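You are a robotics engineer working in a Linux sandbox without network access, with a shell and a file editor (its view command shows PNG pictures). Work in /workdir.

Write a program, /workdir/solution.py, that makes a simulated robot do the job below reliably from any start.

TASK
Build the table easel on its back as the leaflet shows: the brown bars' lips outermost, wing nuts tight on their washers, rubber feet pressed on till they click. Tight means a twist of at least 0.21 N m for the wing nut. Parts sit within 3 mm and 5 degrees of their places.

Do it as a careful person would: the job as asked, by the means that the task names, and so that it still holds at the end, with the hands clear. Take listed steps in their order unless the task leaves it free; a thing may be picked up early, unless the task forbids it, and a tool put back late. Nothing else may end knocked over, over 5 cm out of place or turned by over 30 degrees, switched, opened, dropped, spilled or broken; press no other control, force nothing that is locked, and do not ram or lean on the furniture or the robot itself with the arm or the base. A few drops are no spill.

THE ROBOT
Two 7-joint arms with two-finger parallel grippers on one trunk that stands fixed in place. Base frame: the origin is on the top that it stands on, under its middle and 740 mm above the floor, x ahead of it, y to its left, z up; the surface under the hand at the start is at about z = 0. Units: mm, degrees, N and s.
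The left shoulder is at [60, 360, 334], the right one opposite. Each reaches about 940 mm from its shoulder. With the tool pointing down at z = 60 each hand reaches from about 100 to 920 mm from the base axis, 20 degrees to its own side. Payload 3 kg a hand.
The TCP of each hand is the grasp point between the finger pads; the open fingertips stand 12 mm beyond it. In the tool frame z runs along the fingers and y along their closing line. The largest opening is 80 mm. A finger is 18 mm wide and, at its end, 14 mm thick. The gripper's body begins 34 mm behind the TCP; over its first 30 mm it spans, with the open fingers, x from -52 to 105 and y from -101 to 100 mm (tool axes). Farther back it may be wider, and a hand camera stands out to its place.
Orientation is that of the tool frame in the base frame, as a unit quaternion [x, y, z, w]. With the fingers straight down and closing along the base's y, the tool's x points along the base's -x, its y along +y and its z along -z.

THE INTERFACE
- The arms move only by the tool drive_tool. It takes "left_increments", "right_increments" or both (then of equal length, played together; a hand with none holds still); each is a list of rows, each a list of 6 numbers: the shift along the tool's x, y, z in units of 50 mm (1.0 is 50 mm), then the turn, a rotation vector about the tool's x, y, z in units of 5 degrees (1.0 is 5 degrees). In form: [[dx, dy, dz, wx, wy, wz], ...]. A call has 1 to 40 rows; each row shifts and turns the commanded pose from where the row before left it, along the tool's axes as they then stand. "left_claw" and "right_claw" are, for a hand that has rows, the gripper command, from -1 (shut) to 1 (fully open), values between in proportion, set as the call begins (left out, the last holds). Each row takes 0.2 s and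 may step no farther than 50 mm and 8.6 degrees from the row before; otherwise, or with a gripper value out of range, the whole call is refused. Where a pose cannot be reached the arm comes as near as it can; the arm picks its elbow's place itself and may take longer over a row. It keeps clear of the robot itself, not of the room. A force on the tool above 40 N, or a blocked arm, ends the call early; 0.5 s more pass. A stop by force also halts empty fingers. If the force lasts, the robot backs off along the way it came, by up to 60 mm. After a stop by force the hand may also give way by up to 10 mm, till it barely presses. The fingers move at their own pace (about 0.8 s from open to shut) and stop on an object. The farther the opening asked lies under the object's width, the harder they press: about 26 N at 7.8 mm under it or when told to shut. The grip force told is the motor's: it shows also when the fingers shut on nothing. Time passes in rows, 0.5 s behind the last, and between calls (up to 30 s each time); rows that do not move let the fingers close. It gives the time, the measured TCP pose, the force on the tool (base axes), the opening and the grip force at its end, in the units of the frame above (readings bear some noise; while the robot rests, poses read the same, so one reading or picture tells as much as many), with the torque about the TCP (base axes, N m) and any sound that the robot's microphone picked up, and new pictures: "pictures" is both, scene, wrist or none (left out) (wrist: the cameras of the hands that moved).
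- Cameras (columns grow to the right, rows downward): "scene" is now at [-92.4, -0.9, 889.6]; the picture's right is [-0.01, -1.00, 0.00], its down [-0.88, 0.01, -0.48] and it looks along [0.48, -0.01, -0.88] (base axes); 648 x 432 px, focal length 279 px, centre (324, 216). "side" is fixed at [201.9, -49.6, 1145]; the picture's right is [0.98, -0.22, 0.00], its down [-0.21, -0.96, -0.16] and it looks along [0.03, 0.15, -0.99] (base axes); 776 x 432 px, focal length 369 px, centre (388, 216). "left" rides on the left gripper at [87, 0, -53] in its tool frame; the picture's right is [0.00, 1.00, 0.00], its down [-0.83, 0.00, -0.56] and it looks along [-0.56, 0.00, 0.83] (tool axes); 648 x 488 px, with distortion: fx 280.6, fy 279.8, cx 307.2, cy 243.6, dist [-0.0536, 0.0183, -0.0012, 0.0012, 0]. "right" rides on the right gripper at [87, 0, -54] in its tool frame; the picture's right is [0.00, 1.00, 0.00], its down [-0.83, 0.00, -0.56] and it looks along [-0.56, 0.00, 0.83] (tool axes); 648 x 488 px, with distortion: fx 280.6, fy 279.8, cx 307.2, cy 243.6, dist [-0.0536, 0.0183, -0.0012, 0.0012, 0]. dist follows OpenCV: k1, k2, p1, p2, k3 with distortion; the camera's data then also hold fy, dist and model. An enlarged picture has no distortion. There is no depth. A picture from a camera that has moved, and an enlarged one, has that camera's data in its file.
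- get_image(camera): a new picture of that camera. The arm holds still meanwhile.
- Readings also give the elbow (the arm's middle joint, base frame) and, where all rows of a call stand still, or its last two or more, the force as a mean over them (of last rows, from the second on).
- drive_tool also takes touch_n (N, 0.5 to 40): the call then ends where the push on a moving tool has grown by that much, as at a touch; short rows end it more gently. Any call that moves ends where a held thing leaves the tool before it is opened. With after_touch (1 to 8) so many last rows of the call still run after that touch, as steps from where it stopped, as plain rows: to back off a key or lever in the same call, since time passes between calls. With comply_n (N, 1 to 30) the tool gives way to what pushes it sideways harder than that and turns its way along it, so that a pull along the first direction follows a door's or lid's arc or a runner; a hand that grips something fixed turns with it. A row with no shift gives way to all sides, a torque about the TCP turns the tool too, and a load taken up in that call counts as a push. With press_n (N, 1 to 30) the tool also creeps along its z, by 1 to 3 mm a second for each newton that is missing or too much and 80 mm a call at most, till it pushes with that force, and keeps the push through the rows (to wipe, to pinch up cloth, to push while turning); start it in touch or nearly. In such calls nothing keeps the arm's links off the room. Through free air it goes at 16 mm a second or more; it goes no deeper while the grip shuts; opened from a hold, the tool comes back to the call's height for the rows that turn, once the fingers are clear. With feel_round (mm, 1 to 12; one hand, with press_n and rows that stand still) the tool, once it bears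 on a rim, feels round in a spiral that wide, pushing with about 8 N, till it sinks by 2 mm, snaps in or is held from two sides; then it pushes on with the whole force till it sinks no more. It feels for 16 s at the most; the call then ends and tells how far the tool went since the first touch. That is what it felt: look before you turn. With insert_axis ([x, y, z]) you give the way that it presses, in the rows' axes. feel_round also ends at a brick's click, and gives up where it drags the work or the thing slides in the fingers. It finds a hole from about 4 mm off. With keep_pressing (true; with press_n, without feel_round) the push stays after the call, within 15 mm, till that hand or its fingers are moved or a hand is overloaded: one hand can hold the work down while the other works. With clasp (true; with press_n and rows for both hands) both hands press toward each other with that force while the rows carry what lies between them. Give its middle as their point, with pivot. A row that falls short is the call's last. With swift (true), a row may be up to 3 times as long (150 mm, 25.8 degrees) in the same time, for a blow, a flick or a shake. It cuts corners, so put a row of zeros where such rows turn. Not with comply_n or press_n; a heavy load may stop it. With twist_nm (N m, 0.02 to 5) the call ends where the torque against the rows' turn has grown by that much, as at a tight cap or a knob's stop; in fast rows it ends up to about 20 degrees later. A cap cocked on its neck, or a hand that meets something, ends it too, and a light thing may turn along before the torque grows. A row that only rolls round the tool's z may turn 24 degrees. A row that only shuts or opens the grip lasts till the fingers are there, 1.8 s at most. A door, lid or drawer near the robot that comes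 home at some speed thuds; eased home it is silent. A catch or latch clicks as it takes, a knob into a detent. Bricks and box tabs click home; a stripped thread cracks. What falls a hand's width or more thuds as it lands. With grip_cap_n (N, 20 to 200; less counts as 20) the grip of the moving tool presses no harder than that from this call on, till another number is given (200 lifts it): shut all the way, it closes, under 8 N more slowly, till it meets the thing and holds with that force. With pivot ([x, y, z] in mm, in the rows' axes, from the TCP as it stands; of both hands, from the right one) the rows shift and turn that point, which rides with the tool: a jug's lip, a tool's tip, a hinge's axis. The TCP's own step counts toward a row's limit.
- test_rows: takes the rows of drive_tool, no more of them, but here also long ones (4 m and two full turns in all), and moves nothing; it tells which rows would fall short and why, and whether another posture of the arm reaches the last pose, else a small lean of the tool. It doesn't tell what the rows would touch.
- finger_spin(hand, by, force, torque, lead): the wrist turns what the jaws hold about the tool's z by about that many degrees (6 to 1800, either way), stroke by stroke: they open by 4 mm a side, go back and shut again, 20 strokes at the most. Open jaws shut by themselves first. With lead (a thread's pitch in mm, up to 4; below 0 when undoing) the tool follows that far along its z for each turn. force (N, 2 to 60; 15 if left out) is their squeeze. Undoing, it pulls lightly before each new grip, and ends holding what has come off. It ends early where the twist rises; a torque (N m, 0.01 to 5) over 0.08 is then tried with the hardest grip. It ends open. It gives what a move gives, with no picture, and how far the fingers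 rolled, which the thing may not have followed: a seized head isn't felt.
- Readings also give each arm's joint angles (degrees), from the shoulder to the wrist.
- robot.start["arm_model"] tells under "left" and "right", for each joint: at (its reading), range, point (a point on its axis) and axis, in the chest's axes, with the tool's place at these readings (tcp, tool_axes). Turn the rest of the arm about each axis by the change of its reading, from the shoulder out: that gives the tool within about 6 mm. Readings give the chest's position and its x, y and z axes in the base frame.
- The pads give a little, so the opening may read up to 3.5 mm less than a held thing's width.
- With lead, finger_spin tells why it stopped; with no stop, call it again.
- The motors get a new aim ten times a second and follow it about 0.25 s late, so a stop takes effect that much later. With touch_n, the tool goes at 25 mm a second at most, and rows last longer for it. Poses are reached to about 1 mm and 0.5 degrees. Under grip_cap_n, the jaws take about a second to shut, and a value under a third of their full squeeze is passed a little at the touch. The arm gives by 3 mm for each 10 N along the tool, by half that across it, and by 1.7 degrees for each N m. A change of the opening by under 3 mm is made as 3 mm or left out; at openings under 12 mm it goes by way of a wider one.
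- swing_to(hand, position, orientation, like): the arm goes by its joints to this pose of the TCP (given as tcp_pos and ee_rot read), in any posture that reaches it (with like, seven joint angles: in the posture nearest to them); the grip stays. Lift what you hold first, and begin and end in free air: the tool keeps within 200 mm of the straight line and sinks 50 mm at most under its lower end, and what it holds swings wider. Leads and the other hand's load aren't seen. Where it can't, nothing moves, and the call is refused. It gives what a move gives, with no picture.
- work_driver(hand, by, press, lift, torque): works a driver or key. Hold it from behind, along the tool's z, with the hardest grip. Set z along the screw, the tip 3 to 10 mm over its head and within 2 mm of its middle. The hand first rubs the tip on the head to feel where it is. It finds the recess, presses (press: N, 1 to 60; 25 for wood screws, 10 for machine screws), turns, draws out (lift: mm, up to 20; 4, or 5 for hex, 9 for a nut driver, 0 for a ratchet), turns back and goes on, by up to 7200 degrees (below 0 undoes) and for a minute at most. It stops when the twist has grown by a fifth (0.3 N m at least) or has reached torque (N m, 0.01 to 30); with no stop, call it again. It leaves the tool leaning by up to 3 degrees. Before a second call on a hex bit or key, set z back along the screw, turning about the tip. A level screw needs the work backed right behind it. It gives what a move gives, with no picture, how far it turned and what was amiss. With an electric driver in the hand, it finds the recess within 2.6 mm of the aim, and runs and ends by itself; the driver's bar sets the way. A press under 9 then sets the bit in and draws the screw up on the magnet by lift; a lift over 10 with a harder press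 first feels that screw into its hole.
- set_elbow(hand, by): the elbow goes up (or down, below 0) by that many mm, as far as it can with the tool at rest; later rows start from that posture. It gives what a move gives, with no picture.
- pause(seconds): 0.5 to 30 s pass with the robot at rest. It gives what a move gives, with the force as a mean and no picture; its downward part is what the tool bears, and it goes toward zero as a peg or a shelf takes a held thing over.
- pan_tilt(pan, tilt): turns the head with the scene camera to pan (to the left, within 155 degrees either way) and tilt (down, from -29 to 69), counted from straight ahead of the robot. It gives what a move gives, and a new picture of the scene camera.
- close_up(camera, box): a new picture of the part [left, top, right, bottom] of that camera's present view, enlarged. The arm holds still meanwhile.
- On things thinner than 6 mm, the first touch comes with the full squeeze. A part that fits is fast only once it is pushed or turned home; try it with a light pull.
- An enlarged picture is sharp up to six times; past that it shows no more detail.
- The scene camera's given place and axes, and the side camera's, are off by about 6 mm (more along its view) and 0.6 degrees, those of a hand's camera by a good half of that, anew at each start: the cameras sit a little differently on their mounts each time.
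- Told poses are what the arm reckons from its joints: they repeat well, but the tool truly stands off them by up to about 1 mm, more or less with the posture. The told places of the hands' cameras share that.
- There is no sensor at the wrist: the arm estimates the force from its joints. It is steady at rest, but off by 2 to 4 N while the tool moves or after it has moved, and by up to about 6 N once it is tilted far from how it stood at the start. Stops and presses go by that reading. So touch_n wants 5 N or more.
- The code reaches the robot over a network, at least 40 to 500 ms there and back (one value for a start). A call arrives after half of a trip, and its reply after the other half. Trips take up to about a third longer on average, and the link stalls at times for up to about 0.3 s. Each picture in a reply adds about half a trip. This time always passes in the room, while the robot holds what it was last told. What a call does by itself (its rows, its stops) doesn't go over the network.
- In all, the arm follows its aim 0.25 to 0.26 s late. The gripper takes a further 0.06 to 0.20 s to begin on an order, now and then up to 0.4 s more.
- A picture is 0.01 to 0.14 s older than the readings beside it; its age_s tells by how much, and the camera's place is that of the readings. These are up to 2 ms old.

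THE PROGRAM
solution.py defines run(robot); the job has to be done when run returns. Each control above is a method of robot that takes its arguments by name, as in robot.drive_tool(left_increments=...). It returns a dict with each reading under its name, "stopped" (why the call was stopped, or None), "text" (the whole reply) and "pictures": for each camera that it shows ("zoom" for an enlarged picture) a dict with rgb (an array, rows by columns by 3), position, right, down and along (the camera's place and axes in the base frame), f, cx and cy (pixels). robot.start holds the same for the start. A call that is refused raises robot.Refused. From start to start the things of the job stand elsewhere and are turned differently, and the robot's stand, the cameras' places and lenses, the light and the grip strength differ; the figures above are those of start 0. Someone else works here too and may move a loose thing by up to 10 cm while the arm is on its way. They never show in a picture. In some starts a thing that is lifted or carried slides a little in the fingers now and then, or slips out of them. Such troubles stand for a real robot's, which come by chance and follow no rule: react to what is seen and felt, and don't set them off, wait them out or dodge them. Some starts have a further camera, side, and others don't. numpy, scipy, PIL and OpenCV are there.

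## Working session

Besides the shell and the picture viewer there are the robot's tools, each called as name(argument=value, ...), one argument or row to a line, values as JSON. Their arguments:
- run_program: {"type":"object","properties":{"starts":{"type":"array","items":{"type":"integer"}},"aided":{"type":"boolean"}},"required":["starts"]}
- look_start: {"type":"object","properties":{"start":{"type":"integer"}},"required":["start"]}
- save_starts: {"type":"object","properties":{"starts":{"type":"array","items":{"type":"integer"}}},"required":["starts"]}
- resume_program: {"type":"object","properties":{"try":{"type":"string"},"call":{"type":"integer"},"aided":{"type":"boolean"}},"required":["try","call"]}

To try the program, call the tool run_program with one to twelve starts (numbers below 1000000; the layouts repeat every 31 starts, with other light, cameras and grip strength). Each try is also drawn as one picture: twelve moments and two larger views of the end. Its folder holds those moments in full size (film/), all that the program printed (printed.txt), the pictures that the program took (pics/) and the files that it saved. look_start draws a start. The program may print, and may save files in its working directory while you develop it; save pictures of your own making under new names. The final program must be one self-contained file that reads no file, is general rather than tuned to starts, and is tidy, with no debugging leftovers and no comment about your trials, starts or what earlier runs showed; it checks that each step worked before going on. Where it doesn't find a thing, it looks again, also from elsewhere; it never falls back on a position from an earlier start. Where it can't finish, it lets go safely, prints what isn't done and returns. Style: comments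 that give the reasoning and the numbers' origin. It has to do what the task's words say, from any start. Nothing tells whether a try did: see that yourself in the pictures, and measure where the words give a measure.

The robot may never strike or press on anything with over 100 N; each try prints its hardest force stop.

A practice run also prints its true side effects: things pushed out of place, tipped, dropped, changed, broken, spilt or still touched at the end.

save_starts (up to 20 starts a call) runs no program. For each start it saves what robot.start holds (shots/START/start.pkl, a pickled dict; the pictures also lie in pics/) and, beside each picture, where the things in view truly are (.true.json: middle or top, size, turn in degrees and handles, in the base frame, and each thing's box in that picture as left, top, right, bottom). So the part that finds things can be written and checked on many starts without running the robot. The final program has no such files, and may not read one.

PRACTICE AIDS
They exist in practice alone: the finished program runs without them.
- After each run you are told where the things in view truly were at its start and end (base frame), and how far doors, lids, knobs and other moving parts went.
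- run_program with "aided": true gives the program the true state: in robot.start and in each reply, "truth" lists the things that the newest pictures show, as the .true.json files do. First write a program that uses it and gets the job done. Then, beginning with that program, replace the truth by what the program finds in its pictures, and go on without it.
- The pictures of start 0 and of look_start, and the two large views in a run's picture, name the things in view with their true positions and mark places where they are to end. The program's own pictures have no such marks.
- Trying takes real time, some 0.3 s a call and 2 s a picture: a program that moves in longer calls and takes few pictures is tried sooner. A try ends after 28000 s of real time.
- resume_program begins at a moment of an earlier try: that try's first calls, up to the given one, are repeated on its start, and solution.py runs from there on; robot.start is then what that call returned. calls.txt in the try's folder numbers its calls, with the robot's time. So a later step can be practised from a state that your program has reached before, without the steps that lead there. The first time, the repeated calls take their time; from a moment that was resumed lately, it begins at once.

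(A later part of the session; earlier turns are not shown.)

```bash
cd /workdir && cat src/a_base.py src/b_arm.py src/c_shapes.py
```

```text
import itertools

import cv2
import numpy as np
from scipy import ndimage
from scipy.optimize import least_squares
from scipy.spatial import ConvexHull
from scipy.spatial.transform import Rotation

HANDS = ("left", "right")
OTHER = {"left": "right", "right": "left"}


class Trouble(Exception):
    """A step did not work; the caller tries another way or gives up."""


# ---------------------------------------------------------------- poses
# A pose is a 4 x 4 matrix; lengths are in mm and angles in degrees.

def shift(x=0.0, y=0.0, z=0.0):
    T = np.eye(4)
    T[:3, 3] = x, y, z
    return T


def turn(axis, angle):
    i, j = {"x": (1, 2), "y": (2, 0), "z": (0, 1)}[axis]
    c, s = np.cos(np.radians(angle)), np.sin(np.radians(angle))
    T = np.eye(4)
    T[i, i], T[i, j], T[j, i], T[j, j] = c, -s, s, c
    return T


def twist(v):
    """The pose for a shift v[:3] and a rotation vector v[3:]."""
    T = shift(*v[:3])
    T[:3, :3] = Rotation.from_rotvec(v[3:], degrees=True).as_matrix()
    return T


def untwist(T):
    return np.r_[T[:3, 3], Rotation.from_matrix(T[:3, :3]).as_rotvec(degrees=True)]


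def inv(T):
    out = np.eye(4)
    out[:3, :3] = T[:3, :3].T
    out[:3, 3] = -T[:3, :3].T @ T[:3, 3]
    return out


def carry(T, points):
    return np.asarray(points, float) @ T[:3, :3].T + T[:3, 3]


def flat(x, y, z=0.0, yaw=0.0):
    return shift(x, y, z) @ turn("z", yaw)


def heading(v):
    return np.degrees(np.arctan2(v[1], v[0]))


def wrap(angle):
    return (angle + 180) % 360 - 180


def norm(v):
    return np.linalg.norm(v, axis=-1)


def down(point, yaw, tilt=0.0):
    """Tool pose with the fingers down and the camera's side toward yaw; tilt raises that side."""
    return flat(*point, yaw) @ turn("x", 180) @ turn("y", tilt)


def raised(T, by):
    return shift(z=by) @ T


# ---------------------------------------------------------------- the arms
# Link lengths and joint ranges are those of robot.start["arm_model"], put in Denavit-Hartenberg
# form (a, d, alpha). A joint reading r stands for the angle SIGN * r + ZERO.

SHOULDER = {"left": np.array([60.0, 360, 334]), "right": np.array([60.0, -360, 334])}
SIGN = {"left": np.array([-1, 1, -1, -1, -1, -1, -1]), "right": np.array([1, 1, 1, -1, 1, -1, 1])}
ZERO = np.array([0, 0, 0, 0, 0, 180, 45])
LINKS = [(0, 0, 0), (0, 0, -90), (0, 316, 90), (82.5, 0, 90), (-82.5, 384, -90), (0, 0, 90), (88, 0, 90)]
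TOOL = shift(z=207) @ turn("z", 135)
RANGE = np.array([[-164, 164], [-99, 99], [-164, 164], [-174, -6], [-164, 164], [1, 213], [-164, 164]])

# Balls (x, y, z, radius) that fill the seven links and the hand, each in its own frame.
BALLS = [
    [(0, -70, 0, 58), (0, -30, 0, 60), (0, 0, -70, 60), (0, 0, -120, 60), (0, 0, -170, 60)],
    [(0, 0, 30, 60), (0, 0, 70, 58), (0, -70, 0, 58), (0, -120, 0, 58), (0, -170, 0, 58)],
    [(0, 0, -60, 55), (0, 0, -100, 60), (80, 55, 0, 55), (80, 20, 0, 55)],
    [(0, 0, 20, 55), (0, 0, 55, 55), (-80, 95, 0, 58), (-80, 60, 0, 55)],
    [(0, 0, -260, 56), (0, 0, -220, 55), (0, 50, -180, 42), (0, 80, -130, 30), (0, 88, -80, 30), (0, 35, 0, 50), (0, 78, 0, 50)],
    [(0, 0, 5, 50), (86, 35, 0, 47), (86, -10, 0, 47)],
    [(0, 0, 70, 46), (35, 35, 82, 30), (55, 55, 84, 25)],
    [(0, y, z, 24) for y in (-80, -48, -16, 16, 48, 80) for z in (-54, -86)]
    + [(88, 0, -63, 21), (55, 0, -80, 14), (-40, 0, -62, 23)],
]
BALL_LINK = np.array([i for i, link in enumerate(BALLS) for _ in link])
BALL_AT = np.array([ball for link in BALLS for ball in link], float)
# What never moves: the two arms' plinths and the camera mast between them with its clamp.
FIXED = np.array(
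    [(60 + x, side + y, z, r) for side in (360, -360)
     for x, y, z, r in [(0, 0, 35, 74), (0, 0, 95, 68), (-60, 45, 20, 60), (-60, -45, 20, 60), (-70, 0, 65, 62)]]
    + [(0, 0, 25, 48), (0, 0, 70, 42), (40, 0, 110, 30), (-5, 0, 115, 36), (-70, 0, 120, 38)]
    + [(-10 - 0.25 * rise, 0, 150 + rise, 26) for rise in range(0, 760, 38)], float)


def link_frames(hand, q):
    """Frames of the seven links and of the tool for the postures q: (n, 8, 4, 4)."""
    q = np.radians(np.atleast_2d(q))
    T, frames = shift(*SHOULDER[hand]), []
    for i, (a, d, alpha) in enumerate(LINKS):
        J = np.tile(np.eye(4), (len(q), 1, 1))
        J[:, 0, 0] = J[:, 1, 1] = np.cos(q[:, i])
        J[:, 1, 0] = np.sin(q[:, i])
        J[:, 0, 1] = -J[:, 1, 0]
        T = T @ (turn("x", alpha) @ shift(a, 0, d)) @ J
        frames.append(T)
    return np.stack(frames + [T @ TOOL], 1)


def solve_arm(hand, T):
    """All postures that reach T, in closed form for every third degree of the last joint.

    The last joint fixes the wrist centre, whose distance from the shoulder gives the elbow's bend;
    the forearm lies square to the sixth axis (two ways), and the shoulder follows (two ways).
    """
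    def dot(a, b):
        return (a * b).sum(-1, keepdims=True)

    x7, y7, z7, centre = (T @ inv(TOOL))[:3].T
    q7 = np.radians(np.repeat(np.arange(-162, 163, 3.0), 4))[:, None]
    wrist_way = np.resize([1, 1, -1, -1], len(q7))[:, None]
    shoulder_way = np.resize([1, -1], len(q7))[:, None]
    x6, z6 = np.cos(q7) * x7 - np.sin(q7) * y7, np.sin(q7) * x7 + np.cos(q7) * y7
    reach = centre - 88 * x6 - SHOULDER[hand]
    upper, fore, offset = 316, 384, 82.5
    a, b = upper * fore - offset ** 2, offset * (upper + fore)
    with np.errstate(invalid="ignore", divide="ignore"):
        spare = dot(reach, reach) - upper ** 2 - fore ** 2 - 2 * offset ** 2
        q4 = -np.arccos(spare / 2 / np.hypot(a, b)) - np.arctan2(b, a)
        s, c = np.sin(q4), np.cos(q4)
        across, along = upper * s + offset * c - offset, upper * c - offset * s + fore
        u, v = dot(x6, reach), -dot(z7, reach)
        q6 = np.arctan2(u, v) + wrist_way * np.arccos(along / np.hypot(u, v))
        z5, x5 = np.sin(q6) * x6 - np.cos(q6) * z7, np.cos(q6) * x6 + np.sin(q6) * z7
        x4 = (reach - along * z5) / across
        q5 = np.arctan2(dot(x4, z6), dot(x4, x5))
        z3, x3 = s * x4 + c * z5, c * x4 - s * z5
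        q2 = shoulder_way * np.arccos(z3[:, 2:])
        q1 = np.arctan2(shoulder_way * z3[:, 1:2], shoulder_way * z3[:, :1])
        x2 = np.c_[np.cos(q2) * np.cos(q1), np.cos(q2) * np.sin(q1), -np.sin(q2)]
        q3 = np.arctan2(dot(x3, np.c_[-np.sin(q1), np.cos(q1), 0 * q1]), dot(x3, x2))
        q = np.degrees(np.c_[q1, q2, q3, q4, q5, q6, q7])
        q[:, 5] = (q[:, 5] + 70) % 360 - 70
    return q[((q >= RANGE[:, 0]) & (q <= RANGE[:, 1])).all(1)]


def awkwardness(q):
    """0 for a plain elbow-up posture; grows with twisted links and near the joints' ends."""
    room = np.minimum(q - RANGE[:, 0], RANGE[:, 1] - q)
    wanted = np.array([20, 12, 20, 8, 20, 15, 15])
    return (6 * (np.maximum(0, 1 - room / wanted) ** 2).sum(-1)
            + (q[..., 2] / 50) ** 2 + (q[..., 4] / 70) ** 2 + (q[..., 0] / 130) ** 2)


def arm_balls(frames, extra):
    """Centres (n, m, 3) and radii of an arm's balls; extra ones ride with the tool."""
    balls = np.vstack([BALL_AT, extra])
    F = frames[:, np.r_[BALL_LINK, [7] * len(extra)].astype(int)]
    return np.einsum("nmij,mj->nmi", F[..., :3, :3], balls[:, :3]) + F[..., :3, 3], balls[:, 3]


def gap(a, ra, b, rb):
    """Least distance between two sets of balls, for each posture."""
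    squares = (a * a).sum(-1)[..., None] + (b * b).sum(-1)[..., None, :] - 2 * a @ np.swapaxes(b, -1, -2)
    return (np.sqrt(np.maximum(squares, 0)) - ra[:, None] - rb).min((-2, -1))


# ---------------------------------------------------------------- the parts
# Sizes are those of the kit, measured in the hand cameras' pictures. Every part has z up and its
# origin on its underside, midway between its holes.

class Shape:
    """A part as convex solids, with points along the edges that a camera can find.

    solids: (corners, ink); rings: (centre, radius, ink outside), rims that face up;
    marks: (light point, dark point), which tell the part's ends and sides apart.
    """

    def __init__(self, solids, rings=(), marks=(), step=6.0):
        self.solids = [np.array(corners, float) for corners, _ in solids]
        self.inks = [ink for _, ink in solids]
        self.marks = np.array(marks, float).reshape(-1, 2, 3)
        self.boxes = np.array([[s.min(0), s.max(0)] for s in self.solids])
        self.middle = (self.boxes[:, 0].min(0) + self.boxes[:, 1].max(0)) / 2
        self.radius = norm(np.vstack(self.solids) - self.middle).max()
        self.faces, rows = [], []
        for index, corners in enumerate(self.solids):
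            hull = ConvexHull(corners)
            self.faces.append(np.unique(hull.equations.round(5), axis=0))
            normal = hull.equations[:, :3]
            for i, j in [(i, j) for i, near in enumerate(hull.neighbors) for j in near if i < j]:
                if normal[i] @ normal[j] < 0.9999:
                    a, b = corners[np.intersect1d(hull.simplices[i], hull.simplices[j])]
                    count = int(np.clip(norm(b - a) / 2.5, 1, 4) + norm(b - a) / step / 2)
                    lower, upper = sorted((normal[i], normal[j]), key=lambda face: face[2])
                    rows += [(a + (b - a) * (k + 0.5) / count, (b - a) / norm(b - a), upper, lower,
                              index, self.inks[index]) for k in range(count)]
        for centre, radius, ink in rings:
            for angle in range(0, 360, 15):
                out, along, up = turn("z", angle)[:3, :3].T
                rows.append((centre + radius * out, along, up, -out, -1, ink))
        self.point, self.along, self.face_a, self.face_b, self.solid, self.ink = map(np.array, zip(*rows))
        self.brim = (self.face_a[:, 2] > 0.99) & (abs(self.face_b[:, 2]) < 0.01) & (self.ink == "warm")


def block(x0, x1, y0, y1, z0, z1):
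    return list(itertools.product((x0, x1), (y0, y1), (z0, z1)))


def lathe(profile, T=np.eye(4), sides=24):
    """Corners of a round solid about T's z axis; profile lists (radius, height)."""
    angles = np.arange(sides) * 2 * np.pi / sides
    return carry(T, [(r * np.cos(a), r * np.sin(a), z) for r, z in profile for a in angles])


FRAME_TOP, PLY = 14.0, 12.0                 # thickness of the frame, and of the sticks and bars
STUD_TOP, DOWEL_TOP = 50.0, 22.0
DOWELS = np.array([(-87.5, 0), (87.5, 0)])  # the frame's x runs from the long cross bar to the short one
STUDS = np.array([(-87.5, 75), (-87.5, -75), (87.5, 37), (87.5, -37)])
LEG_SPAN = norm(STUDS[2] - STUDS[0])
PEG_ROOT, PEG_TIP = -LEG_SPAN / 2 - 55, -LEG_SPAN / 2 - 69
WASHER_THICK, NUT_BOSS, FOOT_LONG = 1.6, 8.0, 20.0
BOARD_TOP, RIDGE_TOP = 9.0, 17.0

STUD_PROFILE = [(3, 39), (3, STUD_TOP - 1.3), (2, STUD_TOP)]


def drilled(solids, span, marks=(), bore=3.55):
    holes = [(side * span / 2, 0, PLY) for side in (1, -1)]
    beside = [((x + way * 9, 0, z), (x, 0, z)) for x, _, z in holes for way in (1, -1)]
    return Shape(solids, [(np.array(hole), bore, "hole") for hole in holes], list(marks) or beside)


def lipped(half, span, lip_half, lip_thick, lip_top):
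    """A brown bar; its pale lip stands along the edge at +y."""
    lip = 12 - lip_thick / 2
    return drilled([(block(-half, half, -12, 12, 0, PLY), "warm"),
                    (block(-lip_half, lip_half, 12 - lip_thick, 12, PLY, lip_top), "warm")], span,
                   [((x, lip, lip_top), (x * 3.2 if lip_half < 20 else x * 1.9, 0, PLY)) for x in (-0.7 * lip_half, 0.7 * lip_half)])


def wing(side):
    outline = [(5, 1.6), (11, 4), (16.1, 10.3), (15.2, 16), (13.6, 17.7), (9.2, 17.7), (4.7, 8)]
    return [(side * x, y, z) for x, z in outline for y in (-1.5, 1.5)]


SHAPES = {
    "frame": Shape(
        [(block(-99.5, -75.5, -90, 90, 0, FRAME_TOP), "warm"), (block(75.5, 99.5, -52, 52, 0, FRAME_TOP), "warm"),
         (block(-75.5, 75.5, -11, 11, 0, FRAME_TOP), "warm")]
        + [(lathe([(3, FRAME_TOP), (3, DOWEL_TOP)], shift(*d), 12), "hole") for d in DOWELS]
        + [(lathe(STUD_PROFILE, shift(*s), 12), "steel") for s in STUDS],
        marks=[((x, y + 9, FRAME_TOP), (x, y, DOWEL_TOP - 2)) for x, y in DOWELS]),
    "mast": drilled([(block(-102.5, 162.5, -10, 10, 0, PLY) + block(177.5, 177.5, -5, 5, 0, PLY)[:4], "warm")], 175),
    "leg": drilled([(block(PEG_ROOT, LEG_SPAN / 2 + 18, -9, 9, 0, PLY), "warm"),
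                    (lathe([(5, PEG_TIP), (5, PEG_ROOT)], shift(z=PLY / 2) @ turn("y", 90), 16), "warm")], LEG_SPAN),
    "ledge": lipped(92, 150, 45, 8, 32),
    "bar": lipped(54, 74, 12, 8, 24),
    "washer": Shape([(lathe([(9, 0), (9, WASHER_THICK)]), "steel")], [(np.array([0, 0, WASHER_THICK]), 3.3, "rim")]),
    "nut": Shape([(lathe([(6.9, 0), (5.6, NUT_BOSS)]), "warm"), (wing(1), "warm"), (wing(-1), "warm")],
                 [(np.array([0, 0, NUT_BOSS]), 3.15, "rim")]),
    "foot": Shape([(lathe([(8.9, 0), (8.9, FOOT_LONG - 2), (7.7, FOOT_LONG)]), "black")]),
    "stud": Shape([(lathe(STUD_PROFILE, sides=16), "steel")], [(np.array([0, 0, STUD_TOP]), 2, "rim")]),
}


def hand_solids(opening):
    """The pads, the fingers' shanks and the hand's body in the tool frame, a little oversize."""
    solids = [block(-20, 20, -102, 102, -100, -33)]
    for side in (1, -1):
        inner = opening / 2 - 0.4
        pad = block(-9.6, 9.6, inner, inner + 15, -7.5, 12.5)
        shank = block(-9.6, 9.6, inner + 6, inner + 15.5, -7, -6) + block(-11.5, 11.5, inner + 10, inner + 27, -36, -22)
        solids += [np.array(pad) * (1, side, 1), np.array(shank) * (1, side, 1)]
    return [np.array(solid, float) for solid in solids]
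```

```bash
cd /workdir && cat src/d_view.py ex/h.py ex/sk.py ex/p5.py dbg.py build.py
```

```text
# ---------------------------------------------------------------- pictures

def ramp(value, low, high):
    return np.clip((value - low) / (high - low), 0, 1)


def tints(rgb):
    """Red and blue against green, as logarithms, so that shade does not change them."""
    log = np.log(rgb + 8.0)
    return log[..., 0] - log[..., 1], log[..., 2] - log[..., 1], log[..., 1]


def mat_colour(rgb):
    """The tints of the green mat in this camera: the yardstick for its colour cast."""
    red, blue, light = tints(cv2.blur(rgb, (5, 5)).astype(np.float32))
    green = (red < -0.13) & (blue < 0.05)
    if green.mean() < 0.03:
        return None
    return np.array([np.median(tint[green]) for tint in (red, blue, light)])


class View:
    """One picture, free of distortion, with the camera's pose and what hides things in it."""

    def __init__(self, picture, fix=np.eye(4), mat=None, tool=None, opening=80.0):
        rgb = np.ascontiguousarray(picture["rgb"][..., :3])
        self.f = np.array([picture["f"], picture.get("fy", picture["f"])])
        # The camera's data count from a pixel's corner, OpenCV from its middle.
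        self.centre = np.array([picture["cx"], picture["cy"]]) - 0.5
        if picture.get("dist") is not None:
            K = np.array([[self.f[0], 0, self.centre[0]], [0, self.f[1], self.centre[1]], [0, 0, 1]])
            rgb = cv2.undistort(rgb, K, np.array(picture["dist"], float))
        self.rgb = rgb.astype(np.float32)
        self.size = np.array(rgb.shape[1::-1])
        self.told = shift(*picture["position"])
        self.told[:3, :3] = Rotation.from_matrix(np.c_[picture["right"], picture["down"], picture["along"]]).as_matrix()
        self.T = self.told @ fix
        self.mat = mat_colour(rgb) if mat is None else mat
        self.tool = tool
        self.hiders = [] if tool is None else [carry(tool, solid) for solid in hand_solids(opening)]

    def project(self, points):
        p = carry(inv(self.T), points)
        return p[..., :2] / np.maximum(p[..., 2:], 1) * self.f + self.centre

    def ground(self, pixels, z):
        """Where the rays through these pixels meet the level z."""
        slope = (np.asarray(pixels, float) - self.centre) / self.f
        rays = np.concatenate([slope, np.ones_like(slope[..., :1])], -1) @ self.T[:3, :3].T
        return self.T[:3, 3] + rays * (z - self.T[2, 3]) / np.minimum(rays[..., 2:], -1e-3)

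    def inside(self, pixels, margin=2):
        return ((pixels >= margin) & (pixels <= self.size - 1 - margin)).all(-1)

    def colours(self, pixels):
        grid = np.asarray(pixels, np.float32).reshape(len(pixels), -1, 2)
        found = cv2.remap(self.rgb, grid, None, cv2.INTER_LINEAR, borderMode=cv2.BORDER_REPLICATE)
        return found.reshape(np.shape(pixels)[:-1] + (3,))

    def ink(self, rgb, name):
        """How surely (0 to 1) each colour is of this kind, judged against the mat's."""
        red, blue, light = (tint - base for tint, base in zip(tints(rgb), self.mat))
        warmth = red - blue
        if name == "warm":      # wood and brass have far more red than blue
            return ramp(warmth, 0.25, 0.45)
        if name == "mat":
            return ramp(-red, -0.2, -0.12) * ramp(-abs(blue), -0.3, -0.2)
        if name == "board":
            return ramp(-warmth, 0.2, 0.35)
        grey = ramp(red, 0.1, 0.2) * ramp(-abs(warmth - 0.08), -0.32, -0.2)
        if name == "black":
            return grey * ramp(-light, 0.1, 0.35)
        return grey

    def paint(self, solids, grow=0):
        """The mask of these convex solids (corners in the base frame)."""
        mask = np.zeros(self.size[::-1], np.uint8)
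        for corners in solids:
            hull = cv2.convexHull(np.clip(self.project(corners), -1e4, 1e4).astype(np.float32))
            cv2.fillConvexPoly(mask, (hull * 8).round().astype(np.int32), 1, shift=3)
        return cv2.dilate(mask, np.ones((2 * grow + 1,) * 2, np.uint8)) if grow else mask


def hidden(eye, points, faces):
    """Which points lie behind or within the convex solid with these faces, as seen from eye."""
    at_eye = faces[:, :3] @ eye + faces[:, 3]
    rate = (points - eye) @ faces[:, :3].T
    with np.errstate(divide="ignore", invalid="ignore"):
        crossing = -at_eye / rate
    enters = np.where(rate < 0, crossing, 0).max(1)
    leaves = np.where(rate > 0, crossing, 1).min(1)
    return np.minimum(leaves, 1) > enters


def find_edges(view, shape, T, reach, hiders=()):
    """Look across each visible edge of the shape at T, up to reach mm either way.

    Gives the shape's points, the pixels where their edges were found, the edges' normals in the
    picture, the mm for each pixel there, and a weight from 0 to 1 for each find.
    """
    eye = carry(inv(T), view.T[:3, 3])
    sight = eye - shape.point
    front_a, front_b = (sight * shape.face_a).sum(1) > 0, (sight * shape.face_b).sum(1) > 0
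    ring = shape.solid < 0
    # Besides the outline, a flat top shows against its own flanks, which get less light.
    crease = shape.brim & front_a & front_b
    keep = np.flatnonzero(np.where(ring, front_a, front_a != front_b) | crease)
    points = carry(T, shape.point[keep])
    pixels = view.project(points)
    scale = carry(inv(view.T), points)[:, 2] / view.f[0]
    seen = view.inside(pixels, 4) & (scale > 0)
    for index, faces in enumerate(shape.faces):
        own = (shape.solid[keep] == index) | (ring[keep] & (index == 0))
        seen &= own | ~hidden(eye, shape.point[keep], faces + (0, 0, 0, -0.15))
    for corners in list(view.hiders) + list(hiders):
        seen &= ~hidden(view.T[:3, 3], points, ConvexHull(corners).equations)
    keep, points, pixels, scale = keep[seen], points[seen], pixels[seen], scale[seen]
    if len(keep) < 3:
        return shape.point[:0], pixels[:0], pixels[:0], scale[:0], scale[:0]
    along = view.project(points + 0.1 * shape.along[keep] @ T[:3, :3].T) - pixels
    along /= norm(along)[:, None] + 1e-9
    normal = along[:, ::-1] * (1, -1)
    level = (ring | shape.brim)[keep]
    outward = np.where(level[:, None], shape.face_b[keep], shape.face_a[keep] + shape.face_b[keep])
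    outward = view.project(points + 0.1 * outward @ T[:3, :3].T) - pixels
    normal *= np.sign((normal * outward).sum(1) + 1e-12)[:, None]

    stride = np.maximum(reach / scale / 12, 0.6)[:, None]
    steps = np.arange(-15, 16)
    lines = pixels[:, None] + (steps * stride)[..., None] * normal[:, None]
    profile = sum(view.colours(lines + k * (stride * along)[:, None]) for k in (-1.2, 0, 1.2)) / 3
    before, after = profile[:, :-6], profile[:, 6:]
    contrast = norm(profile[:, 4:-2] - profile[:, 2:-4]) / (norm(profile[:, 3:-3]) + 60)
    # The part's own colour should end at its edge; a hole is darker than what surrounds it.
    darker = np.log((before.sum(-1) + 30) / (after.sum(-1) + 30))
    right_way = np.full(contrast.shape, 0.5)
    for ink in set(shape.ink[keep]) - {"rim"}:
        rows = shape.ink[keep] == ink
        if ink == "hole":
            right_way[rows] = ramp(np.where(ring[keep][rows, None], darker[rows], -darker[rows]), 0, 0.3)
        else:
            own = view.ink(before[rows], ink)
            ends = np.maximum(own - view.ink(after[rows], ink), 0) * ~crease[keep][rows, None]
            right_way[rows] = np.maximum(ends, own * ramp(darker[rows], 0, 0.4) * shape.brim[keep][rows, None])
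    distance = abs(steps[3:-3]) * stride * scale[:, None] / np.maximum(reach, 1.5 * scale[:, None])
    merit = np.sqrt(contrast) * (0.1 + right_way) * np.exp(-distance ** 2 / 2) * (distance <= 1.01)
    rows = np.arange(len(keep))
    best = np.clip(merit.argmax(1), 1, merit.shape[1] - 2)
    for _ in range(2):
        best = np.clip(best - 1 + contrast[rows[:, None], best[:, None] + (-1, 0, 1)].argmax(1), 1, merit.shape[1] - 2)
    low, mid, high = (contrast[rows, best + k] for k in (-1, 0, 1))
    offset = steps[3:-3][best] + np.clip((high - low) / np.maximum(2 * (2 * mid - low - high), 1e-6), -0.5, 0.5)
    weight = ramp(mid, 0.015, 0.06) * (0.1 + 0.9 * ramp(right_way[rows, best], 0, 0.5))
    return shape.point[keep], pixels + offset[:, None] * stride * normal, normal, scale, weight


ON_TABLE = np.array([30, 30, 0, 0, 0, 30.0])


def fit(view, shape, T, give=ON_TABLE, reaches=(5, 3, 1.5, 0.8), hiders=(), axes=np.eye(3)):
    """Move the shape from T till its edges lie on the picture's.

    give: how far it may be off along and about the axes (mm, degrees; 0 holds it).
    Gives the pose, and the share of its visible edges that were found in place.
    """
    start, change, support = T, np.zeros(6), 0.0
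    pivot = shift(*T[:3, 3])
    pivot[:3, :3] = axes

    def moved(v):
        return pivot @ twist(v) @ inv(pivot) @ start

    for reach in reaches:
        points, found, normal, scale, weight = find_edges(view, shape, T, reach, hiders)
        if len(points) < 8:
            return T, 0.0

        def miss(v):
            return ((view.project(carry(moved(v), points)) - found) * normal).sum(1) * scale

        error = miss(change)
        slope = np.stack([(miss(change + 0.01 * unit) - error) / 0.01 * size if size else 0 * error
                          for unit, size in zip(np.eye(6), give)], 1)
        now = np.divide(change, give, out=np.zeros(6), where=np.array(give) > 0)
        step = np.zeros(6)
        for width in (1.0, 0.6, 0.4, 0.4):
            # Neighbouring edge points err alike, so each counts as uncertain by 0.4 mm.
            trust = weight / (1 + ((error + slope @ step) / np.maximum(width * reach / 2, scale / 2)) ** 2) ** 2 / 0.4 ** 2
            step = -np.linalg.solve((slope.T * trust) @ slope + np.eye(6), (slope.T * trust) @ error + now)
        change = change + step * give
        T = moved(change)
        support = float(np.mean(ramp(weight, 0, 0.6) * (abs(error + slope @ step) < np.maximum(0.6, 1.1 * scale))))
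    return T, support


import pickle,time
np.set_printoptions(precision=2,suppress=True,linewidth=200)
CAM=shift(87,0,-53.5); CAM[:3,:3]=Rotation.from_matrix(np.array([[0,1,0],[-.828,0,-.561],[-.561,0,.828]]).T).as_matrix()
class X:
    def __init__(s,robot):
        s.r=robot; s.last=robot.start; s.pics=[]; s.aim={h:s.pose(h) for h in HANDS}; s.f=open('log.txt','w'); s.n=0
    def log(s,*a): print(*a,file=s.f,flush=True)
    def pose(s,h):
        T=shift(*s.last[h+'_tcp_pos']); T[:3,:3]=Rotation.from_quat(s.last[h+'_ee_rot']).as_matrix(); return T
    def q(s,h): return SIGN[h]*np.array(s.last[h+'_joint angles'])+ZERO
    def extra(s): return [l for l in s.last['text'].split('\n') if not l.startswith(('left_','right_','chest','head','t:','left joints','right joints')) and l.strip()]
    def rep(s,what,h):
        s.n+=1; r=s.last; P=s.pose(h); e=np.r_[P[:3,3]-s.aim[h][:3,3],untwist(P@inv(s.aim[h]))[3:]]
        s.log(s.n,'%.1f'%r['t'],what,h[0],P[:3,3],'err',e,'F',np.array(r[h+'_force']),'M',np.array(r[h+'_wrist_torque']),'open',r[h+'_opening'],r[h+'_gripper_force'],'STOP '+str(r['stopped']) if r['stopped'] else '',s.extra() or '')
    def call(s,name,h,**k):
        s.last=getattr(s.r,name)(**k); s.rep(name,h); return s.last
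    def best(s,h,T,ref=None):
        q=solve_arm(h,T)
        if not len(q): return None
        c=awkwardness(q)
        if ref is not None: c=c+(((q-ref)/60)**2).sum(1)
        return q[c.argmin()]
    def swing(s,h,T,q=None):
        q=s.best(h,T) if q is None else q
        old=s.aim[h]; s.aim[h]=T
        try: return s.call('swing_to',h,hand=h,position=T[:3,3].tolist(),orientation=Rotation.from_matrix(T[:3,:3]).as_quat().tolist(),like=((q-ZERO)*SIGN[h]).tolist())
        except s.r.Refused as e:
            s.log('REFUSED',e,s.q(h),q); s.aim[h]=old; s.go(h,T)
    def rows(s,h,T,step,ang):
        A=s.aim[h]; w=untwist(inv(A)@T)[3:]; d=T[:3,3]-A[:3,3]
        n=max(1,int(np.ceil(max(norm(d)/step,norm(w)/ang)-1e-6)))
        s.aim[h]=T
        return [np.r_[(A@twist(np.r_[0,0,0,w*i/n]))[:3,:3].T@d/n/50,w/n/5].tolist() for i in range(n)]
    def go(s,h,*Ts,step=30,ang=8,open=None,still=0,**k):
        rows=sum((s.rows(h,T,step,ang) for T in Ts),[])+[[0.]*6]*still
        k[h+'_increments']=rows
        if open is not None: k[h+'_claw']=open/40-1
        return s.call('drive_tool',h,**k)
    def grip(s,h,open,**k): return s.go(h,still=1,open=open,**k)
    def up(s,h,by,**k): return s.go(h,raised(s.aim[h],by),**k)
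    def zoom(s,h,P,half,tag='',**info):
        q=carry(inv(s.pose(h)@CAM),P); u=307+280*q[0]/q[2]; v=244+280*q[1]/q[2]; w=min(320,max(54,280*half/q[2]))
        u=np.clip(u,w,648-w); v=np.clip(v,w*.75,488-w*.75)
        r=s.r.close_up(camera=h,box=[int(u-w),int(v-w*.75),int(u+w),int(v+w*.75)]); s.n+=1
        p=dict(r['pictures']['zoom']); s.pics.append(dict(hand=h,pic=p,tool=s.pose(h),opening=s.last[h+'_opening'],tag=tag,**info)); s.log(s.n,'zoom',len(s.pics)-1,tag)
        pickle.dump(s.pics,open('zooms.pkl','wb'))
        return p
    def view(s,h,P,half,fix=np.eye(4),tag='',mat=None):
        return View(s.zoom(h,P,half,tag),fix,mat,s.pose(h),s.last[h+'_opening'])
    def eye(s,P,yaw,dist,tilt=0):
        T=down((0,0,0),yaw,tilt); C=T@CAM; d=C[:3,2]-.3*C[:3,1]; d/=norm(d)
        return shift(*(np.array(P)-d*dist-C[:3,3]))@T
def run(robot):
    x=X(robot)
    try: main(x)
    except Exception:
        import traceback; x.log(traceback.format_exc())
    print('\n'*3000)
def leg_place(side):
    a,b=(STUDS[0],STUDS[2]) if side>0 else (STUDS[1],STUDS[3])
    return flat(*(a+b)/2,14,heading(b-a))
PLACES={'mast':flat(0,0,14),'leg+':leg_place(1),'leg-':leg_place(-1),'ledge':flat(-87.5,0,26,90),'bar':flat(87.5,0,26,-90)}
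def settle(x,h,T,tol=.25):
    for i in range(4):
        e=T[:3,3]-x.pose(h)[:3,3]; e[2]=0
        if norm(e)<tol: break
        x.go(h,shift(*(.6*e))@x.aim[h])
def solids(shape,T): return [carry(T,s) for s in shape.solids]
def stick(x,h,kind,T0,place,F,G,built,flip=False,shapes=None):
    sh=SHAPES[kind]
    yaw=heading((T0@G)[:,0])
    x.swing(h,x.eye(carry(T0,(0,0,6)),yaw,260,15)); x.grip(h,40)
    v=x.view(h,carry(T0,sh.middle),sh.radius*1.2,FIX[h],kind)
    best=(None,0)
    for T1 in [T0@turn('z',a) for a in (0,-2.5,2.5)]+([T0@turn('z',180)] if flip else []):
        T,s=fit(v,sh,T1,reaches=(8,5,3,1.5,.8))
        if s>best[1]: best=(T,s)
    T,s=best; x.log('part',T[:3,3],heading(T[:,0]),s)
    if T[:3,0]@T0[:3,0]<0: G=turn('z',180)@G
    x.go(h,raised(T@G,50)); x.go(h,T@G,step=12); x.grip(h,0)
    held=inv(x.pose(h))@T
    x.up(h,90,step=20)
    tool=F@place@inv(held); top=(DOWEL_TOP if kind=='mast' else STUD_TOP)-place[2,3]
    x.swing(h,raised(tool,75))
    x.go(h,raised(tool,top+25))
    v=x.view(h,carry(x.pose(h),(30,0,0)),300,FIX[h],kind+' hover',mat=v.mat)
    T,s=fit(v,sh,x.pose(h)@held,give=np.array([10,3,1,1,1,2.]),reaches=(3,1.5,.8,.5),axes=(x.pose(h)@held)[:3,:3])
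    x.log('in hand',untwist(inv(x.pose(h)@held)@T),s); held=inv(x.pose(h))@T
    F2,s=fit(v,SHAPES['frame'],F,give=np.array([10,10,1,0,0,3.]),reaches=(3,1.5,.8),hiders=solids(sh,T)+built)
    x.log('frame',untwist(inv(F)@F2),s)
    x.pics[-1]['items']=[(kind,T),('frame',F2)]
    tool=F2@place@inv(held)
    x.go(h,raised(tool,top+2.5),step=10); settle(x,h,tool)
    x.go(h,raised(x.aim[h],-top-2.5-4),step=3,touch_n=6)
    x.log('left to go',x.pose(h)[2,3]-tool[2,3])
    x.aim[h]=x.pose(h)
    x.grip(h,x.last[h+'_opening']+14); x.up(h,80)
    v=x.view(h,carry(F,place[:3,3]),300,FIX[h],kind+' done',mat=v.mat)
    built+=solids(sh,F@place)
    return F2@shift(z=-F2[2,3])
def above(P,yaw,height):
    T=down((0,0,0),yaw); return shift(*(np.array(P)+(0,0,height)))@T@shift(-75,0,53.5)
def small(x,h,kind,T0,yaw,G,stud,syaw,off=(0,0)):
    sh=SHAPES[kind]
    x.swing(h,above(T0[:3,3],yaw,130)); x.grip(h,32 if kind=='washer' else 46)
    v=x.view(h,T0[:3,3],25,FIX[h],kind+' above',mat=MAT[h])
    T,s=fit(v,sh,T0,give=np.array([10,10,0,0,0,0 if kind=='washer' else 10.]),reaches=(3,2,1,.6)); x.log('part',T[:3,3],heading(T[:,0]),s); x.pics[-1]['items']=[(kind,T)]
    if kind=='washer': T=flat(*T[:3,3],yaw)
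    x.go(h,raised(T@G,25)); x.view(h,T0[:3,3],35,FIX[h],kind+' near',mat=MAT[h]); x.pics[-1]['items']=[(kind,T)]
    x.go(h,T@G,step=8); x.grip(h,0); held=inv(x.pose(h))@T; held[1,3]=0
    x.up(h,70,step=20)
    x.swing(h,above(stud,syaw,110))
    v=x.view(h,stud,20,FIX[h],'stud above',mat=MAT[h])
    S,s=fit(v,SHAPES['stud'],shift(*stud[:2]),give=np.array([10,10,0,0,0,0.]),reaches=(3,2,1,.6)); x.log('stud',S[:3,3],s); x.pics[-1]['items']=[('stud',S)]
    tool=shift(*S[:2,3],50)@turn('z',syaw-heading(G[:,0]))@inv(held)
    x.go(h,raised(tool,20))
    v=x.view(h,carry(x.pose(h),(0,0,18)),32,FIX[h],kind+' hover',mat=MAT[h])
    P=x.pose(h)@held
    T,s=fit(v,sh,P,give=np.array([3,3,1,5,5,0 if kind=='washer' else 5.]),reaches=(2,1,.6),axes=x.pose(h)[:3,:3]); x.log('in hand',held[:3,3],untwist(inv(P)@T),(inv(x.pose(h))@T)[:3,3],s)
    S2,s=fit(v,SHAPES['stud'],S,give=np.array([10,10,0,0,0,0.]),reaches=(2,1,.6),hiders=solids(sh,T)); x.log('stud side',S2[:3,3],s); x.pics[-1]['items']=[('stud',S2),(kind,T)]
    tool=shift(*off)@tool
    x.go(h,raised(tool,2.5),step=8)
    x.go(h,raised(tool,-13),step=2,touch_n=5); x.log('depth',tool[2,3]-x.pose(h)[2,3])
    x.aim[h]=x.pose(h)
    x.view(h,carry(x.pose(h),(0,0,8)),32,FIX[h],kind+' on',mat=MAT[h])
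    return tool
MAT={'right':np.array([-.3,-.08,4.6]),'left':np.array([-.3,-.08,4.6])}
def main(x):
    F=flat(290.6,129.2,0,-91); h='left'; MAT[h]=np.array([-.21,-.09,4.53]); sh=SHAPES['foot']
    x.up('right',120); x.swing('right',down((400,-400,350),180))
    x.swing(h,x.eye((290,129,20),90,260,15)); v=x.view(h,(290,129,20),300,FIX[h],'easel'); MAT[h]=v.mat
    T0=shift(102,-181,0)
    x.swing(h,above((102,-181,20),100,150)); x.grip(h,30)
    v=x.view(h,(102,-181,10),25,FIX[h],'foot above',mat=MAT[h])
    T,s=fit(v,sh,T0,give=np.array([10,10,0,0,0,0.]),reaches=(3,2,1,.6)); x.log('part',T[:3,3],s); x.pics[-1]['items']=[('foot',T)]
    G=down((0,0,17),95,-36)@shift(z=-3)
    x.go(h,raised(T@G,40),ang=6); x.view(h,(102,-181,10),30,FIX[h],'near',mat=MAT[h]);  x.pics[-1]['items']=[('foot',T)]
    x.go(h,T@G,step=5,touch_n=10); x.grip(h,0); held=inv(x.pose(h))@T; held[1,3]=0
    x.up(h,80); v=x.view(h,carry(x.pose(h),(0,0,8)),30,FIX[h],'held',mat=MAT[h]); x.pics[-1]['items']=[('foot',x.pose(h)@held)]
    L=F@PLACES['leg+']; yaw=heading(L[:,0]); 
    x.go(h,down((250,150,200),100,0)); x.swing(h,down((400,400,200),yaw,20))
    x.swing('right',down(carry(L,(40,0,100)),yaw)); x.grip('right',30)
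    v=x.view('right',carry(L,(80,0,6)),300,FIX['right'],'hold',mat=np.array([-.21,-.09,4.53]))
    x.go('right',down(carry(L,(40,0,11)),yaw),step=10,touch_n=10); x.grip('right',0)
    mouth=carry(L,(PEG_TIP,0,6))
    tool=down((0,0,0),yaw,54); tool=shift(*(mouth-carry(tool@held,(0,0,0))))@tool; way=L[:3,0]
    x.log('axis',(tool@held)[:3,2],way)
    x.swing(h,shift(*(-8*way+(0,0,60)))@tool); x.go(h,shift(*(-8*way))@tool,step=8,touch_n=12)
    v=x.view(h,mouth,45,FIX[h],'before peg',mat=MAT[h]); P=x.pose(h)@held
    T,s=fit(v,sh,P,give=np.array([3,3,.5,0,0,0.]),reaches=(2,1,.6)); x.log('foot',T[:3,3]-P[:3,3],s)
    L2,s=fit(v,SHAPES['leg'],L,give=np.array([5,5,0,0,0,1.]),reaches=(3,2,1,.6)); x.log('leg',carry(L2,(PEG_TIP,0,6))-mouth,s); x.pics[-1]['items']=[('foot',T),('leg',L2)]
    d=carry(L2,(PEG_TIP,0,6))-T[:3,3]; x.log('d',d); d[2]=0
    tool=shift(*d)@x.aim[h]
    x.go(h,shift(*(-2*way))@tool,step=3)
    for k in range(2,28,2):
        x.go(h,shift(*(k*way))@tool,step=2,still=2); x.log('push',k,'went',(x.pose(h)[:3,3]-tool[:3,3])@way,'F',np.array(x.last[h+'_force'])@way,np.array(x.last['right_force'])@way)
        if k in (4,10,16): x.view(h,mouth,45,FIX[h],'push %d'%k,mat=MAT[h])
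        if abs(np.array(x.last[h+'_force'])@way)>28: break
    x.view(h,mouth,45,FIX[h],'pushed',mat=MAT[h])
    x.grip(h,28); x.go(h,shift(*(-30*way+(0,0,10)))@x.aim[h]); x.view(h,mouth,45,FIX[h],'end',mat=MAT[h])
import pickle,glob,json,os,time
exec(''.join(open(f).read() for f in sorted(glob.glob('src/*.py'))))
np.set_printoptions(precision=2,suppress=True,linewidth=200)
def overlay(view,items,k=1,reach=1.0):
    im=cv2.resize(view.rgb.astype(np.uint8)[...,::-1].copy(),None,fx=k,fy=k,interpolation=cv2.INTER_CUBIC)
    for shape,T in items:
        P,found,n,sc,w=find_edges(view,shape,T,reach)
        for p,f,ww in zip(view.project(carry(T,P)),found,w):
            cv2.circle(im,tuple(((p+.5)*k*8-4).astype(int)),8,(0,0,255) if ww>.3 else (255,0,255),-1,cv2.LINE_AA,3)
    return im
def grid(ims,cols,out='pics/a.png',w=None):
    if w: ims=[cv2.resize(i,(w,w*3//4),interpolation=cv2.INTER_AREA) for i in ims]
    ims=list(ims)
    while len(ims)%cols: ims.append(ims[0]*0)
    cv2.imwrite(out,np.vstack([np.hstack(ims[i:i+cols]) for i in range(0,len(ims),cols)]))

def mkview(z,fix=np.eye(4),mat=None):
    return View(z['pic'],fix,mat,z['tool'],z['opening'])
def bundle(items,poses,fixes,free_fix=(),gives=None,reaches=(4,2,1,.8),report=True):
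    """items: (view, hand, shape, pose key); poses/fixes dicts updated in place"""
    keys=sorted(poses); 
    for reach in reaches:
        data=[]
        for v,h,sh,k in items:
            v.T=v.told@fixes[h]; data.append(find_edges(v,sh,poses[k],reach))
        def unpack(x):
            P={k:poses[k]@twist(x[6*i:6*i+6]*((gives or {}).get(k,ON_TABLE)>0)) for i,k in enumerate(keys)}
            F=dict(fixes); 
            for i,h in enumerate(free_fix): F[h]=fixes[h]@twist(x[6*(len(keys)+i):][:6])
            return P,F
        def res(x,raw=False):
            P,F=unpack(x); out=[]
            for (v,h,sh,k),(p,f,n,sc,w) in zip(items,data):
                v.T=v.told@F[h]; e=((v.project(carry(P[k],p))-f)*n).sum(1)*sc
                out.append(e if raw else e*np.sqrt(w))
            return out if raw else np.r_[np.concatenate(out),x*1e-3]
        x=least_squares(res,np.zeros(6*(len(keys)+len(free_fix))),loss='cauchy',f_scale=reach/4).x
        E=res(x,True); P,F=unpack(x); poses.update(P); fixes.update(F)
    if report:
        G={}
        for (v,h,sh,k),(p,f,n,sc,w),e in zip(items,data,E):
            idx=[np.argmin(norm(sh.point-q)) for q in p]
            for i,ww,ee in zip(idx,w,e):
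                if ww>.4:
                    key=(k,int(sh.solid[i]),tuple(np.round(sh.face_a[i]).astype(int).tolist()),tuple(np.round(sh.face_b[i]).astype(int).tolist())) if sh.solid[i]>=0 else (k,-1,round(sh.point[i][0]/20),tuple(np.round(sh.face_b[i]).astype(int).tolist()))
                    G.setdefault(key,[]).append(ee)
        for k in sorted(G,key=str):
            if len(G[k])>=report: print(k,len(G[k]),'model-too-big %.2f sd %.2f'%(np.median(G[k]),np.std(G[k])))
    return E
import sys,glob
parts=[f for f in sorted(glob.glob('src/*.py'))]
extra=[a for a in sys.argv[1:] if not a.startswith('-')]
out='lib.py' if '-l' in sys.argv else 'solution.py'
open(out,'w').write(''.join(open(f).read() for f in parts+extra))
```

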